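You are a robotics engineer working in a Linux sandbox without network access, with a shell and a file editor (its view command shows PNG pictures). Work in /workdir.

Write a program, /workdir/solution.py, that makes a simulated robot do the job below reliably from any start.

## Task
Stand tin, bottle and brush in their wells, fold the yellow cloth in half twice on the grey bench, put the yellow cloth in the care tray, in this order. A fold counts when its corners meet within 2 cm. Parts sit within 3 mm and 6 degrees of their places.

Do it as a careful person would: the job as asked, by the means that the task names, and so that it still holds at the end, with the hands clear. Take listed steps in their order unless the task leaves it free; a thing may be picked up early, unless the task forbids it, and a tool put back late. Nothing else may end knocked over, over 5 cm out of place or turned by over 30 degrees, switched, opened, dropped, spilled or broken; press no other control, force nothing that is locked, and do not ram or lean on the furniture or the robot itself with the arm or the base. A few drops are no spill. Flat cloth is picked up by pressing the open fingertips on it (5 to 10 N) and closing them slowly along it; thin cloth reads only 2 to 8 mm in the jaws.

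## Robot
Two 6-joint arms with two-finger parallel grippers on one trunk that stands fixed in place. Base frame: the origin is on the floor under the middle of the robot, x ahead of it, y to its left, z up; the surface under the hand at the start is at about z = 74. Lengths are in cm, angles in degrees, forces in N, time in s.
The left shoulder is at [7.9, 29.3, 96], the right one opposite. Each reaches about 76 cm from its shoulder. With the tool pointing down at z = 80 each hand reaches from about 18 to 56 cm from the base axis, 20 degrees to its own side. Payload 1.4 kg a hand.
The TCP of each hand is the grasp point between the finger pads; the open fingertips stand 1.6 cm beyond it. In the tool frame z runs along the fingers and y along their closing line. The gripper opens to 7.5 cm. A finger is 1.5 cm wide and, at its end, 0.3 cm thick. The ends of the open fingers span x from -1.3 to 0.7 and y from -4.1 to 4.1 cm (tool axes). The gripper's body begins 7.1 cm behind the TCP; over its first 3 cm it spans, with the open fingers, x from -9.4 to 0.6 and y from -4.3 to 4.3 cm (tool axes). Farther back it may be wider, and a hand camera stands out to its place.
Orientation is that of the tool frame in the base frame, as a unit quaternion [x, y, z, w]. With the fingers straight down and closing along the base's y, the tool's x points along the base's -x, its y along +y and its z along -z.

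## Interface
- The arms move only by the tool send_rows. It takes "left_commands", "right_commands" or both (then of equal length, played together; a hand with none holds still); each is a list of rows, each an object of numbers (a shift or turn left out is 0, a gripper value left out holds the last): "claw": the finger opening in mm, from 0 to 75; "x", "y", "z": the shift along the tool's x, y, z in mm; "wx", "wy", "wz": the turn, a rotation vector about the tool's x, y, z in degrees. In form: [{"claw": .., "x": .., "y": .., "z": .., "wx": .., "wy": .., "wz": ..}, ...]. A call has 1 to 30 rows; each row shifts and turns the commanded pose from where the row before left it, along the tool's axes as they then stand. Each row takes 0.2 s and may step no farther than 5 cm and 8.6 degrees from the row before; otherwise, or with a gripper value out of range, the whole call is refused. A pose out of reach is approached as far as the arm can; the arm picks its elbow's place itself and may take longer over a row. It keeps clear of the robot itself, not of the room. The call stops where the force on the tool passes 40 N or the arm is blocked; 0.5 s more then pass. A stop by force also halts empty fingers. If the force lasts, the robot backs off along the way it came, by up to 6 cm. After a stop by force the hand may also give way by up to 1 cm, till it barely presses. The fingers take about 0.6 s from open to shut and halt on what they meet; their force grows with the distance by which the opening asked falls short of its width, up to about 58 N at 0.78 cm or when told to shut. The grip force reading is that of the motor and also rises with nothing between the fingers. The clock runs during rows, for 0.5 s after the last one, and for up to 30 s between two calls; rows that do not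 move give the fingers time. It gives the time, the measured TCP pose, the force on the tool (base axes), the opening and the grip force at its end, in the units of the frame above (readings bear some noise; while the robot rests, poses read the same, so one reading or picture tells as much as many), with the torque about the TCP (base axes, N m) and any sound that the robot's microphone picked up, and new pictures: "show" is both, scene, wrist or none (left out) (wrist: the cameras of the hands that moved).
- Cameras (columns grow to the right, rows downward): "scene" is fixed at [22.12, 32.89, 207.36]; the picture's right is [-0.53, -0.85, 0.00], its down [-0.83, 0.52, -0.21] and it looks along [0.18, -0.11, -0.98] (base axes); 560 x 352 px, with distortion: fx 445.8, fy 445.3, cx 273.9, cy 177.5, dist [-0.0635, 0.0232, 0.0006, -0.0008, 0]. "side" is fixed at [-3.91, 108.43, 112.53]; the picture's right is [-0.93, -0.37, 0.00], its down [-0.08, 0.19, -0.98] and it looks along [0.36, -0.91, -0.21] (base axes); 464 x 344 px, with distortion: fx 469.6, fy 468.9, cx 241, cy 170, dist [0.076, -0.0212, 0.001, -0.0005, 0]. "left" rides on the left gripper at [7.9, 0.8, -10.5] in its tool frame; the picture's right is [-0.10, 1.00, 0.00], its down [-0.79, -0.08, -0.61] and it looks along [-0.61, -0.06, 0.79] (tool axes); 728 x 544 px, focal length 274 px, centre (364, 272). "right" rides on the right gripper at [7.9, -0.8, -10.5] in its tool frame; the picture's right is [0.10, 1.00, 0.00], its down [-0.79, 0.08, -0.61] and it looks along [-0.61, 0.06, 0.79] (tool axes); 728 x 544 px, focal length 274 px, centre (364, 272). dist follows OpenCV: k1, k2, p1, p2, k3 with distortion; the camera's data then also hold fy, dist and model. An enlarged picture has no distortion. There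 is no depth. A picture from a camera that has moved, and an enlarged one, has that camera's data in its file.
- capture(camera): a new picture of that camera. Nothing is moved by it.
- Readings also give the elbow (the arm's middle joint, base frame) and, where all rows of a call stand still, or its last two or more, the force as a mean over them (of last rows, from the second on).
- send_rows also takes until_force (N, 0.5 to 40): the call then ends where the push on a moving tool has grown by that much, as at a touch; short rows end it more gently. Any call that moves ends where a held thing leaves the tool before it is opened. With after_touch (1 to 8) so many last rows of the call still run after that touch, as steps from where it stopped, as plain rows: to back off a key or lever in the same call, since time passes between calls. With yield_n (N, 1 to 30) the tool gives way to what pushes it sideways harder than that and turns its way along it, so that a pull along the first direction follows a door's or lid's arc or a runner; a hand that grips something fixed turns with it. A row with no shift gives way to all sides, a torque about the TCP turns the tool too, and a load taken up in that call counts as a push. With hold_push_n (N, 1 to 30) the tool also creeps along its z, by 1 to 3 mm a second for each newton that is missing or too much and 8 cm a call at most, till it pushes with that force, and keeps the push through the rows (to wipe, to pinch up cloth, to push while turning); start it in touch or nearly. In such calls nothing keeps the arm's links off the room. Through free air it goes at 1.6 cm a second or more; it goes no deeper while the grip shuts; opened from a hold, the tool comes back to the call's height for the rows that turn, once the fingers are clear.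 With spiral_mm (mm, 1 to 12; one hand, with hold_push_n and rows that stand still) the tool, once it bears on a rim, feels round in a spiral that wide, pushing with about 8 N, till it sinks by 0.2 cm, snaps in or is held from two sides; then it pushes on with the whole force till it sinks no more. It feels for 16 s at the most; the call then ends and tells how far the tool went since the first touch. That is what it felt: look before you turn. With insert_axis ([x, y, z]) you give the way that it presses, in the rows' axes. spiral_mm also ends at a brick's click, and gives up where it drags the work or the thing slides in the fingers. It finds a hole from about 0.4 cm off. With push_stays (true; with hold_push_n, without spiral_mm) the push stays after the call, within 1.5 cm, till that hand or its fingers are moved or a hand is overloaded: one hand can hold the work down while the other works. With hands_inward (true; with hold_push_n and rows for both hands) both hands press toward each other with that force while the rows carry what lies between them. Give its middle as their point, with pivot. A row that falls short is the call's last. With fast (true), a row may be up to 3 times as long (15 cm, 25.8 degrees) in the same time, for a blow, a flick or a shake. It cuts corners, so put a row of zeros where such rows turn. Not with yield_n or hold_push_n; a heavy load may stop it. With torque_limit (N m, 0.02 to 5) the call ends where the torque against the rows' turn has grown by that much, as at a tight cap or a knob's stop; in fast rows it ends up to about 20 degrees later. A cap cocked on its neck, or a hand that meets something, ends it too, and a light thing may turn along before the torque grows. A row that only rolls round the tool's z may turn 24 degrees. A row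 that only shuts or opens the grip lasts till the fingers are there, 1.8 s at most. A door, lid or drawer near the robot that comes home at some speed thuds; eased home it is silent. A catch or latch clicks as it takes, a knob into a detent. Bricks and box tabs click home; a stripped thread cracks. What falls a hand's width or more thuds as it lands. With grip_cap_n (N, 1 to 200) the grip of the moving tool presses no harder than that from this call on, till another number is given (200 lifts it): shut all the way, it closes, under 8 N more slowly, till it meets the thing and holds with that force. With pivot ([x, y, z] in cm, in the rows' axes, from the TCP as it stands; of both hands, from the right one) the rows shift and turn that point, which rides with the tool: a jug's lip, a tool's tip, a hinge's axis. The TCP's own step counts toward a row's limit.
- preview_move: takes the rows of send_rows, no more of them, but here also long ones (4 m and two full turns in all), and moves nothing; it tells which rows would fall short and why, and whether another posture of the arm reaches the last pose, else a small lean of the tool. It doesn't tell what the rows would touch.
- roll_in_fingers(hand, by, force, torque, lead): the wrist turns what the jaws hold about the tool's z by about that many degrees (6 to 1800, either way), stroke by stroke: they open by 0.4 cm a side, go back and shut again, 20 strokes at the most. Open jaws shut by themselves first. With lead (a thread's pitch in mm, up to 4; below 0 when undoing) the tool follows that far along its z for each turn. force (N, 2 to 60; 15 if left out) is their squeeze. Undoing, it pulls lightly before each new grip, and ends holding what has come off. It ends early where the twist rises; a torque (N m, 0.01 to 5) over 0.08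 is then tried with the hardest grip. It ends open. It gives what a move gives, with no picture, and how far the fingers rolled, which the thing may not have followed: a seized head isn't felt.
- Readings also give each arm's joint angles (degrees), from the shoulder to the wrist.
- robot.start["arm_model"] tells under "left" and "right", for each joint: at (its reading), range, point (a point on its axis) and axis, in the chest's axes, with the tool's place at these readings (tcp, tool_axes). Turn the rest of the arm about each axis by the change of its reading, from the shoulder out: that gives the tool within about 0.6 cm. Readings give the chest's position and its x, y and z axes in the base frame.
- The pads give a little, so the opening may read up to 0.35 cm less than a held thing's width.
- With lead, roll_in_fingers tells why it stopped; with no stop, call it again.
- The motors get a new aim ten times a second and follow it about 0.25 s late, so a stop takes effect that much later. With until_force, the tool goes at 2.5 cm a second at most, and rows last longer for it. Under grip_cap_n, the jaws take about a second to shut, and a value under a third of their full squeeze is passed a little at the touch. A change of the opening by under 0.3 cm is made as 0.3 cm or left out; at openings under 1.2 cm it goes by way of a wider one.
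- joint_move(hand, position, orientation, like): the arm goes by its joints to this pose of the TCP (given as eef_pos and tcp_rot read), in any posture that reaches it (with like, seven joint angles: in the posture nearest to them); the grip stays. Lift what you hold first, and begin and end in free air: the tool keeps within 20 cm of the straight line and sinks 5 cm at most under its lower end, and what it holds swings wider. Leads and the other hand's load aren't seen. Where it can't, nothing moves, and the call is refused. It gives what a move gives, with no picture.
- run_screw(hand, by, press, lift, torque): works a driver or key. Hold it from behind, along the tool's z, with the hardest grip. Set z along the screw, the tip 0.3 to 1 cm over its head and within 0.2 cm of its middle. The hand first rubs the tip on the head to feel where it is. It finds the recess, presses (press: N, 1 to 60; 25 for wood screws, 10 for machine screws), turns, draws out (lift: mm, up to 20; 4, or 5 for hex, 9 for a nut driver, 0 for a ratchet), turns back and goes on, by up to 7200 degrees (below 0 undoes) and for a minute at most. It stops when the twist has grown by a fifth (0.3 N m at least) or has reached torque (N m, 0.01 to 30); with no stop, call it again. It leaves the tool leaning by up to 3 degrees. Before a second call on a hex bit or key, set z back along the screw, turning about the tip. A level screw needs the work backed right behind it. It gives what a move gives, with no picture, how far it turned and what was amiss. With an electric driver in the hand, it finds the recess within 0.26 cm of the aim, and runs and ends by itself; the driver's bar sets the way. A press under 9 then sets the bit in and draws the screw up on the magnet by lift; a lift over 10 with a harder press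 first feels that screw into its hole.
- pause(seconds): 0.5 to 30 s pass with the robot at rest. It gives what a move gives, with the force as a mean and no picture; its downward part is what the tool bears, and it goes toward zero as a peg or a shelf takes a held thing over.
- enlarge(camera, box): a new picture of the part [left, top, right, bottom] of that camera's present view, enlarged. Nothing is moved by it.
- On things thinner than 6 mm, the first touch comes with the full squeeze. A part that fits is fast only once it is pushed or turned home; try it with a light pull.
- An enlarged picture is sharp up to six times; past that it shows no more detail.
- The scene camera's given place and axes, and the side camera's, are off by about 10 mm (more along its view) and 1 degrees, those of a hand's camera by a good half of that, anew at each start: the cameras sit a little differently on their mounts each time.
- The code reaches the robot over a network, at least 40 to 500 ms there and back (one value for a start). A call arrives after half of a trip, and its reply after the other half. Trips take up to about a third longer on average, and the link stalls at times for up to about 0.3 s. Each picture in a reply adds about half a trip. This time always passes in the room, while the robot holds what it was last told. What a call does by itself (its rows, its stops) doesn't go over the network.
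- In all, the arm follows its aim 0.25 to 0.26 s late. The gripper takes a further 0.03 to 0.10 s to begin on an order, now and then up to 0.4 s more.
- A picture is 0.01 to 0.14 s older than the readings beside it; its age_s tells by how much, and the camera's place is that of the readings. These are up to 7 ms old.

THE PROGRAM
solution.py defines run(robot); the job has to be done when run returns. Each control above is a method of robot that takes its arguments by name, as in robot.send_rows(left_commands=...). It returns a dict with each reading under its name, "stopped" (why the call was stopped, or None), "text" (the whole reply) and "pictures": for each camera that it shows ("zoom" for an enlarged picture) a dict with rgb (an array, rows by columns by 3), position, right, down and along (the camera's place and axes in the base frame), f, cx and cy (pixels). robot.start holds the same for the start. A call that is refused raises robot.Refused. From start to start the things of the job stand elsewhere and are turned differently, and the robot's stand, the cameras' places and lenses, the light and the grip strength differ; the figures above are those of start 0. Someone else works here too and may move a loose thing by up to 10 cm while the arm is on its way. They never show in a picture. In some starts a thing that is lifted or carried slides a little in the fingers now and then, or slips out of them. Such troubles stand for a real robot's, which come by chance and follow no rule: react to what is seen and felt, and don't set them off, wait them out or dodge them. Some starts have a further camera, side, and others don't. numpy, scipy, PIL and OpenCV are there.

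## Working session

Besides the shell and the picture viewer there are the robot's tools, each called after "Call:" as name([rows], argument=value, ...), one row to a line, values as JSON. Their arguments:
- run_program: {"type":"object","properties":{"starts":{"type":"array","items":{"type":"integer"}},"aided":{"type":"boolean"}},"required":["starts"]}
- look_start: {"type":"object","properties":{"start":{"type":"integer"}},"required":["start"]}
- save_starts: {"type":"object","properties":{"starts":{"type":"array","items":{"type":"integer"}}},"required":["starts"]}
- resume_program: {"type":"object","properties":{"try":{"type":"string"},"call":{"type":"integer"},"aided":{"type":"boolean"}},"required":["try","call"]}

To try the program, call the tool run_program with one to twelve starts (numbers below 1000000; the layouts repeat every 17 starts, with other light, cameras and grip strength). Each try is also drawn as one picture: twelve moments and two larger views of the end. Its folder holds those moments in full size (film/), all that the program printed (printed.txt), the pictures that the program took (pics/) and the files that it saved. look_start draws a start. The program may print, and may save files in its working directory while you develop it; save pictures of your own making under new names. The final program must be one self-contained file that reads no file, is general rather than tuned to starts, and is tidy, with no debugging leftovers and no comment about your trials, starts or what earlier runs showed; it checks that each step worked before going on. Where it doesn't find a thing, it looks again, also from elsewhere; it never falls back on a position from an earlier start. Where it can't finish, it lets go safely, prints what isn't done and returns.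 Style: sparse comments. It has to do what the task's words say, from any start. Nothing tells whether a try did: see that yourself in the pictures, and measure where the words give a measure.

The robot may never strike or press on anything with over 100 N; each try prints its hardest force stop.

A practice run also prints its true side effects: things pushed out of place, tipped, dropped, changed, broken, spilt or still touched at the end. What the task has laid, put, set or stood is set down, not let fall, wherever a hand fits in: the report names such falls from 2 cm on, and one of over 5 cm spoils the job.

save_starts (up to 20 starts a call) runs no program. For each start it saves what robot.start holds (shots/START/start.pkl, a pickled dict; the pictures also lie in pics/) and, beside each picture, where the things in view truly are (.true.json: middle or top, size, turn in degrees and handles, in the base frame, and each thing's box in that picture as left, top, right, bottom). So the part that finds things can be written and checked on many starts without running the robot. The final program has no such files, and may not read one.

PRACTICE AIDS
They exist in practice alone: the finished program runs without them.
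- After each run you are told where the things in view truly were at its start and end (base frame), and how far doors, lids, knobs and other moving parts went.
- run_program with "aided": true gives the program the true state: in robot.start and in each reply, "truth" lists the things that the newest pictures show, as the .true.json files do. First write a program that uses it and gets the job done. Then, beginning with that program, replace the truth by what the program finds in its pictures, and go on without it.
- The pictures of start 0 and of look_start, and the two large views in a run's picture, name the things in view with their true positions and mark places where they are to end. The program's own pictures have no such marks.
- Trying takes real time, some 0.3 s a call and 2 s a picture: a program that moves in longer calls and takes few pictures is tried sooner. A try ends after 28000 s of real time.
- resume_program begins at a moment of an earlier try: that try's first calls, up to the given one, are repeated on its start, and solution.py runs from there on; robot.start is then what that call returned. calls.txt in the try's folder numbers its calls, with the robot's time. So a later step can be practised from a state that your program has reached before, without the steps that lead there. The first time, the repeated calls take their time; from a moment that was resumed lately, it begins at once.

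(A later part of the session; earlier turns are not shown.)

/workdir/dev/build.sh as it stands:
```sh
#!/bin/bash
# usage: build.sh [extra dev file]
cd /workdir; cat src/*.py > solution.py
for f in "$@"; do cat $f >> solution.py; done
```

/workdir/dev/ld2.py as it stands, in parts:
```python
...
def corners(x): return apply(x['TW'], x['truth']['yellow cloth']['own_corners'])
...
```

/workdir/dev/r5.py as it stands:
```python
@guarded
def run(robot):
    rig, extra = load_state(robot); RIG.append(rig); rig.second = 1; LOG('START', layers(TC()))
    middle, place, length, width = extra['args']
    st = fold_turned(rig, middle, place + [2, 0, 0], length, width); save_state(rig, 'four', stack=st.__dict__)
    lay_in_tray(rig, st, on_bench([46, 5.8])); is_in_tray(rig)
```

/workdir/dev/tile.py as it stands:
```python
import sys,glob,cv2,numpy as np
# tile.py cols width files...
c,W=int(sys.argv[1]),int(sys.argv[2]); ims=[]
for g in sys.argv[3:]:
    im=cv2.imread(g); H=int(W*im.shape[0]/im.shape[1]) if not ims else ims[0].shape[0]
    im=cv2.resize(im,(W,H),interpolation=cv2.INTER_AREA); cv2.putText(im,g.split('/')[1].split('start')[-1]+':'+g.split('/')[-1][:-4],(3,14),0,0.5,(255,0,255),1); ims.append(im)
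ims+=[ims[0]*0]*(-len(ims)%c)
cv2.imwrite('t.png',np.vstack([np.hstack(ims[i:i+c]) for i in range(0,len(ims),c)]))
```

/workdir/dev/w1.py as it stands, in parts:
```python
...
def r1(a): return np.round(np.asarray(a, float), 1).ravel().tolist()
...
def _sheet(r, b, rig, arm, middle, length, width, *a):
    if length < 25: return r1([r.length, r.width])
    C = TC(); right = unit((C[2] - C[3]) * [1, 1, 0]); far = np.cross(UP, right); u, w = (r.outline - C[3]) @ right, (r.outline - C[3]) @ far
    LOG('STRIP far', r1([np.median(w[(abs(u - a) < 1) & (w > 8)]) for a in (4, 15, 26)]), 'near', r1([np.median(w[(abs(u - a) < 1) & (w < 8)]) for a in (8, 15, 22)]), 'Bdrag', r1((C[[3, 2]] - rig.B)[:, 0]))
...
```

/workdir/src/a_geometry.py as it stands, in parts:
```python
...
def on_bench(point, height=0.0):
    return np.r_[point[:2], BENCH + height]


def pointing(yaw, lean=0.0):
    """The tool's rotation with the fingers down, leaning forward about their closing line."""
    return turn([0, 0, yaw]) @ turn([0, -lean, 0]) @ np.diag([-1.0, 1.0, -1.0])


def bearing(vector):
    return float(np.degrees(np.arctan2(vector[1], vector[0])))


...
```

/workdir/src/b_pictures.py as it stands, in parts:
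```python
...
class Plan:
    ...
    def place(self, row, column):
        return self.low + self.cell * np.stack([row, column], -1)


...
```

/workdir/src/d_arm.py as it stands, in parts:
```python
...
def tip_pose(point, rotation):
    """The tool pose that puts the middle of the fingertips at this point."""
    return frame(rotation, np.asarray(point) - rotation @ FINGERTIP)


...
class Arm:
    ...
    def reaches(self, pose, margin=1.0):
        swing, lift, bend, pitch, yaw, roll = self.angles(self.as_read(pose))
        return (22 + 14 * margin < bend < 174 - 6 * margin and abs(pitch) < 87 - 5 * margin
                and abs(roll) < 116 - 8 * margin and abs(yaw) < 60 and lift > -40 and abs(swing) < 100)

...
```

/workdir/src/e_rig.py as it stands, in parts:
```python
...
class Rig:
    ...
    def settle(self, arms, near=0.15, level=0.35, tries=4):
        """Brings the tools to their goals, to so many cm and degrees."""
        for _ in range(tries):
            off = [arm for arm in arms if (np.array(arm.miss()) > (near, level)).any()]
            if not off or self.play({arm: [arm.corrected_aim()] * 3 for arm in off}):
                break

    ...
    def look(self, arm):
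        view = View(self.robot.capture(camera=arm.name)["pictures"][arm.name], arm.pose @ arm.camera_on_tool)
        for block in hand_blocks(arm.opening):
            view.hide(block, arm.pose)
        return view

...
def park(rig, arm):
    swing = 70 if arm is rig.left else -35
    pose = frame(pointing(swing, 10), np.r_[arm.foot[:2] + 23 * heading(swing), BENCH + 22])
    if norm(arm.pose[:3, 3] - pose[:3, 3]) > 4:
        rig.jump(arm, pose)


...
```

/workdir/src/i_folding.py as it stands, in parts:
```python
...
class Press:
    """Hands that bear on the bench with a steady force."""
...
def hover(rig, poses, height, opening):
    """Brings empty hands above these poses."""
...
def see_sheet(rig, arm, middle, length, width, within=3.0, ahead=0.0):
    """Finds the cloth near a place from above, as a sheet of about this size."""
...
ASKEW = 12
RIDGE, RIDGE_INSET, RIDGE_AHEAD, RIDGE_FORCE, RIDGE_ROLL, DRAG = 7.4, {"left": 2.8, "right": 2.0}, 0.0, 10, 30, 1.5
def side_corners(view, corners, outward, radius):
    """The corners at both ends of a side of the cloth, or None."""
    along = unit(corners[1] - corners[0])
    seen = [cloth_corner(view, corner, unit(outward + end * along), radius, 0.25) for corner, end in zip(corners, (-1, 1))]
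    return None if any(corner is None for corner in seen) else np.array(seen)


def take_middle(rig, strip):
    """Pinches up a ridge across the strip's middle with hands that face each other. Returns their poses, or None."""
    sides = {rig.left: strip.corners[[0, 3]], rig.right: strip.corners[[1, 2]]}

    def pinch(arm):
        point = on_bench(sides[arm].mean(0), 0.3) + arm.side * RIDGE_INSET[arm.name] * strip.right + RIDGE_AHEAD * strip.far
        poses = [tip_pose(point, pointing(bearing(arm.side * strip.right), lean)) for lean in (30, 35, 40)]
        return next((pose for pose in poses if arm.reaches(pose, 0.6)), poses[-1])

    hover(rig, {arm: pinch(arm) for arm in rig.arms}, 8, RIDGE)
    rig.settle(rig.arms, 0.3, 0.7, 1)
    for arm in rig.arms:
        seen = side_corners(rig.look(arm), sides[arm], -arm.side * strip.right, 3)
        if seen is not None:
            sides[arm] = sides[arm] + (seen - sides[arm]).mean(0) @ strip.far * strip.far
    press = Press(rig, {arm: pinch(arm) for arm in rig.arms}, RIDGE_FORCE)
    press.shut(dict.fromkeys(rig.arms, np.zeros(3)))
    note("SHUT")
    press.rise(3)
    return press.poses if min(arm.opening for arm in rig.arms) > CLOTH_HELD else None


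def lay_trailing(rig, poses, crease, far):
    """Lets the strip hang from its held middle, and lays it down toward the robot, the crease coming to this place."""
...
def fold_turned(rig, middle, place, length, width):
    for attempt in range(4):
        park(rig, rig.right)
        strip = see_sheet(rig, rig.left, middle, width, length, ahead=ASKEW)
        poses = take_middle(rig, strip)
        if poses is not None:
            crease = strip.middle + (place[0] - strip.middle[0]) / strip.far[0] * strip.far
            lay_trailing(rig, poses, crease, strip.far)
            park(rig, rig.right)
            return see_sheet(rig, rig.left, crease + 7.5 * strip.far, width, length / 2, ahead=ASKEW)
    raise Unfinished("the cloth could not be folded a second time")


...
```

View /workdir/t.png

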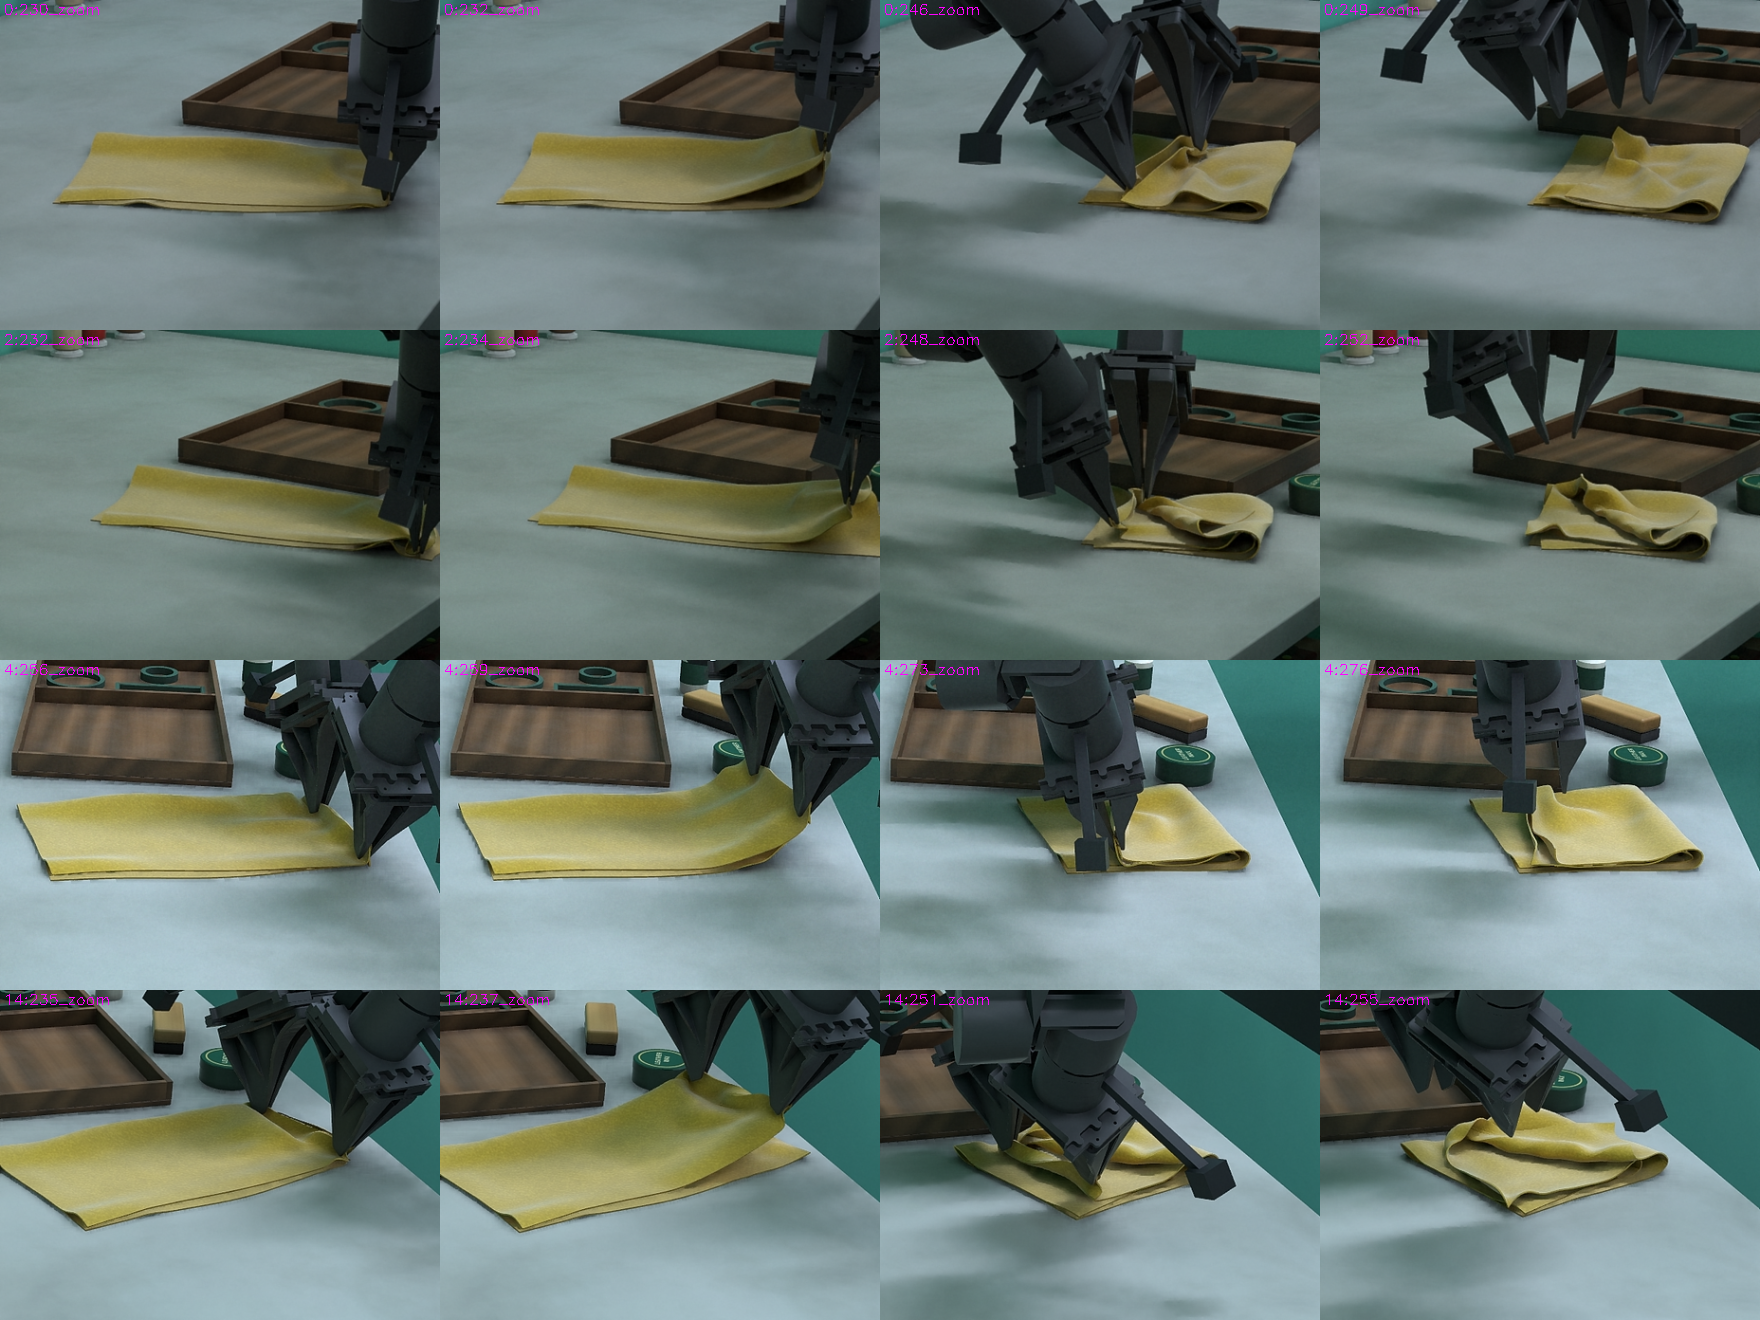

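```bash
cd /workdir && cat runs/065_start5/dbg.txt | cut -c1-200; ls runs/065_start5/pics | tail; python3 dev/tile.py 3 600 $(ls runs/065_start5/pics/*_left.png | tail -3)
```

```text
resumed, off by [ 0.03  0.03 -0.02 -0.01 -0.02  0.02]
START ('L', [-0.9, 0.4, 0.0], 'R', [-0.4, 0.1, 0.1])
  #1 send_rows t=238.5 real=1.7 {'left_commands': 6} l p=[61.7, 4.93, 82.93] F=[4.6, -3.1, 0.0] T=[0.01, 0.06, 0.01] w=0.00 g=40 
  #2 joint_move t=239.6 real=0.8 {'hand': 'left'} l p=[37.51, 1.12, 90.08] F=[0.5, -1.9, 0.1] T=[-0.05, -0.01, 0.0] w=0.00 g=41 
  #3 send_rows t=240.6 real=0.6 {'left_commands': 2} l p=[37.59, 1.69, 90.0] F=[1.5, -0.4, 0.2] T=[-0.03, -0.01, -0.02] w=0.00 g=41 
  #4 send_rows t=242.0 real=1.9 {'left_commands': 4} l p=[37.59, 1.7, 90.0] F=[1.4, -0.2, 0.9] T=[-0.05, -0.01, -0.04] w=0.00 g=41 
  #5 capture t=242.0 real=1.3 {'camera': 'left'} 
  #6 send_rows t=243.7 real=1.4 {'left_commands': 5} l p=[34.18, 3.62, 89.8] F=[3.1, -2.6, 0.8] T=[0.0, 0.07, -0.06] w=0.00 g=40 
  #7 capture t=243.7 real=1.2 {'camera': 'left'} 
  #8 send_rows t=245.6 real=2.3 {'left_commands': 6} l p=[26.47, -0.72, 89.81] F=[2.2, -3.5, -0.4] T=[-0.01, 0.02, -0.03] w=0.00 g=40 
  #9 capture t=245.6 real=1.3 {'camera': 'left'} 
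UNFINISHED the cloth was not seen lying as it should
224_left.json
224_left.png
226_left.json
226_left.png
228_left.json
228_left.png
```

View /workdir/t.png

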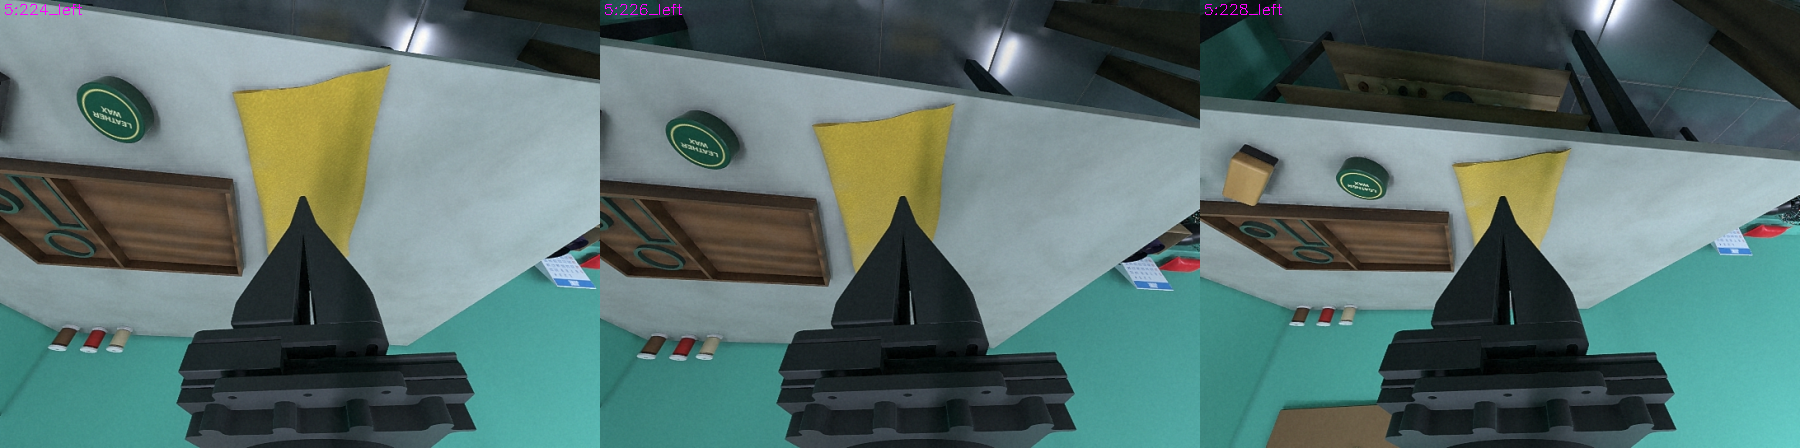

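```bash
cd /workdir && python3 - <<'E'
s=open('src/i_folding.py').read()
a=s.index("    sides = {rig.left: strip.corners[[0, 3]]"); b=s.index("    press = Press(rig, {arm: pinch(arm) for arm in rig.arms}, RIDGE_FORCE)")
s=s[:a]+'''    sides = {rig.left: strip.corners[:2], rig.right: strip.corners[2:]}

    def pinch(arm):
        point = on_bench(sides[arm].mean(0), 0.3) + arm.side * RIDGE_INSET[arm.name] * strip.far - RIDGE_AHEAD * strip.right
        poses = [tip_pose(point, pointing(bearing(arm.side * strip.far), lean)) for lean in (30, 35, 40)]
        return next((pose for pose in poses if arm.reaches(pose, 0.6)), poses[-1])

    hover(rig, {arm: pinch(arm) for arm in rig.arms}, 8, RIDGE)
    rig.settle(rig.arms, 0.3, 0.7, 1)
    for arm in rig.arms:
        seen = side_corners(rig.look(arm), sides[arm], -arm.side * strip.far, 3)
        if seen is not None:
            sides[arm] = sides[arm] + (seen - sides[arm]).mean(0) @ strip.right * strip.right
'''+s[b:]
s=s.replace("strip = see_sheet(rig, rig.left, middle, width, length, ahead=ASKEW)","strip = see_sheet(rig, rig.left, middle, length, width, ahead=ASKEW - 90)")
s=s.replace('''            crease = strip.middle + (place[0] - strip.middle[0]) / strip.far[0] * strip.far
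            lay_trailing(rig, poses, crease, strip.far)
            park(rig, rig.right)
            return see_sheet(rig, rig.left, crease + 7.5 * strip.far, width, length / 2, ahead=ASKEW)''','''            far = -strip.right
            crease = strip.middle + (place[0] - strip.middle[0]) / far[0] * far
            lay_trailing(rig, poses, crease, far)
            park(rig, rig.right)
            return see_sheet(rig, rig.left, crease + 7.5 * far, width, length / 2, ahead=ASKEW)''')
open('src/i_folding.py','w').write(s)
s=open('dev/w1.py').read()
s=s.replace("    if length < 25: return r1([r.length, r.width])","    if length < 25 or hasattr(rig, 'second'): return r1([r.length, r.width])")
open('dev/w1.py','w').write(s)
E
dev/build.sh dev/dbg.py dev/w1.py dev/states.py dev/r5.py && python3 -c "import solution"
```

```text
(no output)
```

Call:
resume_program(try="063_start5", call=184, aided=true)

```text
start 5: the program ran to its end; ended at 399 s after 118 calls; force stops 1, the hardest at 40 N; side effects: none; picture: runs/066_start5/film.png
truly, at the start (base frame, cm): green wax tin middle [39.3, -16.3, 75.2], turned -105.0 degrees; wooden polishing brush middle [40.0, -29.9, 75.4], turned 47.0 degrees; leather cream bottle middle [40.9, -39.4, 77.4], turned -84.0 degrees; yellow cloth middle [54.2, 11.4, 74.1], its own corners [[38.5, 27.0, 74.1], [38.6, -3.2, 74.1], [69.0, -3.7, 74.1], [68.9, 26.6, 74.1]], 100% lying open; grey bench top [73.7, -9.7, 74.0], turned -90.0 degrees; care tray top [57.5, -17.0, 74.6], turned -90.0 degrees
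truly, at the end (base frame, cm): green wax tin middle [39.3, -16.3, 75.2], turned -105.0 degrees; wooden polishing brush middle [40.0, -29.9, 75.4], turned 47.0 degrees; leather cream bottle middle [40.9, -39.4, 77.4], turned -84.0 degrees; yellow cloth middle [56.7, -14.5, 76.1], its own corners [[53.3, -3.1, 75.0], [59.8, -15.2, 74.7], [60.3, -23.2, 75.5], [60.9, -21.6, 74.7]], 27% lying open; grey bench top [73.7, -9.7, 74.0], turned -90.0 degrees; care tray top [57.5, -17.0, 74.6], turned -90.0 degrees; wooden care tray middle [57.5, -24.2, 75.2], turned -90.0 degrees; glue brush middle [14.2, 70.6, 76.3], turned -170.0 degrees; white charger middle [27.7, 81.8, 86.6], turned -90.0 degrees; crusted glue pot middle [-8.1, 79.6, 81.3], turned 180.0 degrees; glue-caked board middle [-8.3, 79.6, 77.0], turned -179.0 degrees
```

```bash
cd /workdir; grep -v '^  #' runs/066_start5/dbg.txt | cut -c1-220; python3 dev/tile.py 3 520 runs/066_start5/pics/*_zoom.png
```

```text
resumed, off by [ 0.03  0.03 -0.02 -0.01 -0.02  0.02]
START ('L', [-0.9, 0.4, 0.0], 'R', [-0.4, 0.1, 0.1])
SEE_SHEET [28.9, 14.7]
CLOTH_CORNER [(3, [-0.0, -0.1], [0.1]), (0, [0.9, -0.6], [0.1])]
CLOTH_CORNER [(1, [0.2, -0.0], [0.2]), (2, [-0.3, 0.1], [0.1])]
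CLOTH_CORNER []
CLOTH_CORNER None
SHUT 0.5 0.61 along [11.8, -10.7, -10.2, 13.0] cross [0.2, 6.0, 5.7, -0.9]
HANG 0.47 0.29 z [-11.4, -11.1, -11.4, -12.9] cross [-0.6, 6.3, 4.6, -1.9] along [1.8, -0.8, 1.7, 2.4]
LAID ('LT', [-1.4, 1.3, 0.1], 'RT', [-9.0, 5.6, 0.0], 'RB', [-2.6, 5.2, 0.0], 'max 10.6')
LAY_TRAILING ('LT', [-1.3, 1.3, 0.1], 'RT', [-9.1, 5.4, 0.0], 'RB', [-2.7, 5.2, 0.0], 'max 10.6')
SEE_SHEET [16.6, 15.1]
STATE four call 42 clock 304.4 at [39.69  2.8  90.28]
TOP ('LT', [-1.3, 1.3, 0.1], 'RT', [-9.1, 5.4, 0.0], 'RB', [-2.7, 5.2, 0.0], 'max 10.6')
TURN_STACK ('LT', [1.2, 1.3, 0.1], 'RT', [5.1, 9.3, 0.0], 'RB', [5.1, 2.9, 0.0], 'max 10.6')
SEE_SHEET [15.1, 16.5]
PINCHED ('LT', [0.5, 1.3, -0.9], 'RT', [7.5, 4.7, -1.0], 'RB', [4.2, 1.4, -0.2], 'max 8.9')
TAKE_TIP (True, 0.43, ('LT', [0.1, 1.4, -1.1], 'RT', [9.1, 5.1, -4.5], 'RB', [3.4, 4.0, -3.8], 'max 11.4'))
TOWED ('LT', [0.3, 1.4, -1.1], 'RT', [-5.4, 18.9, -0.8], 'RB', [1.0, 6.4, -1.5], 'max 19.7')
TRAYTOP ('LT', [0.6, 1.6, -0.8], 'RT', [-6.9, 20.1, -0.5], 'RB', [-0.5, 8.0, -0.8], 'max 21.3')
IS_IN_TRAY (None, False, ('LT', [0.6, 1.6, -0.8], 'RT', [-6.9, 20.1, -0.5], 'RB', [-0.5, 8.0, -0.8], 'max 21.3'), 'at', [1.1, 8.4, 1.0])
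```

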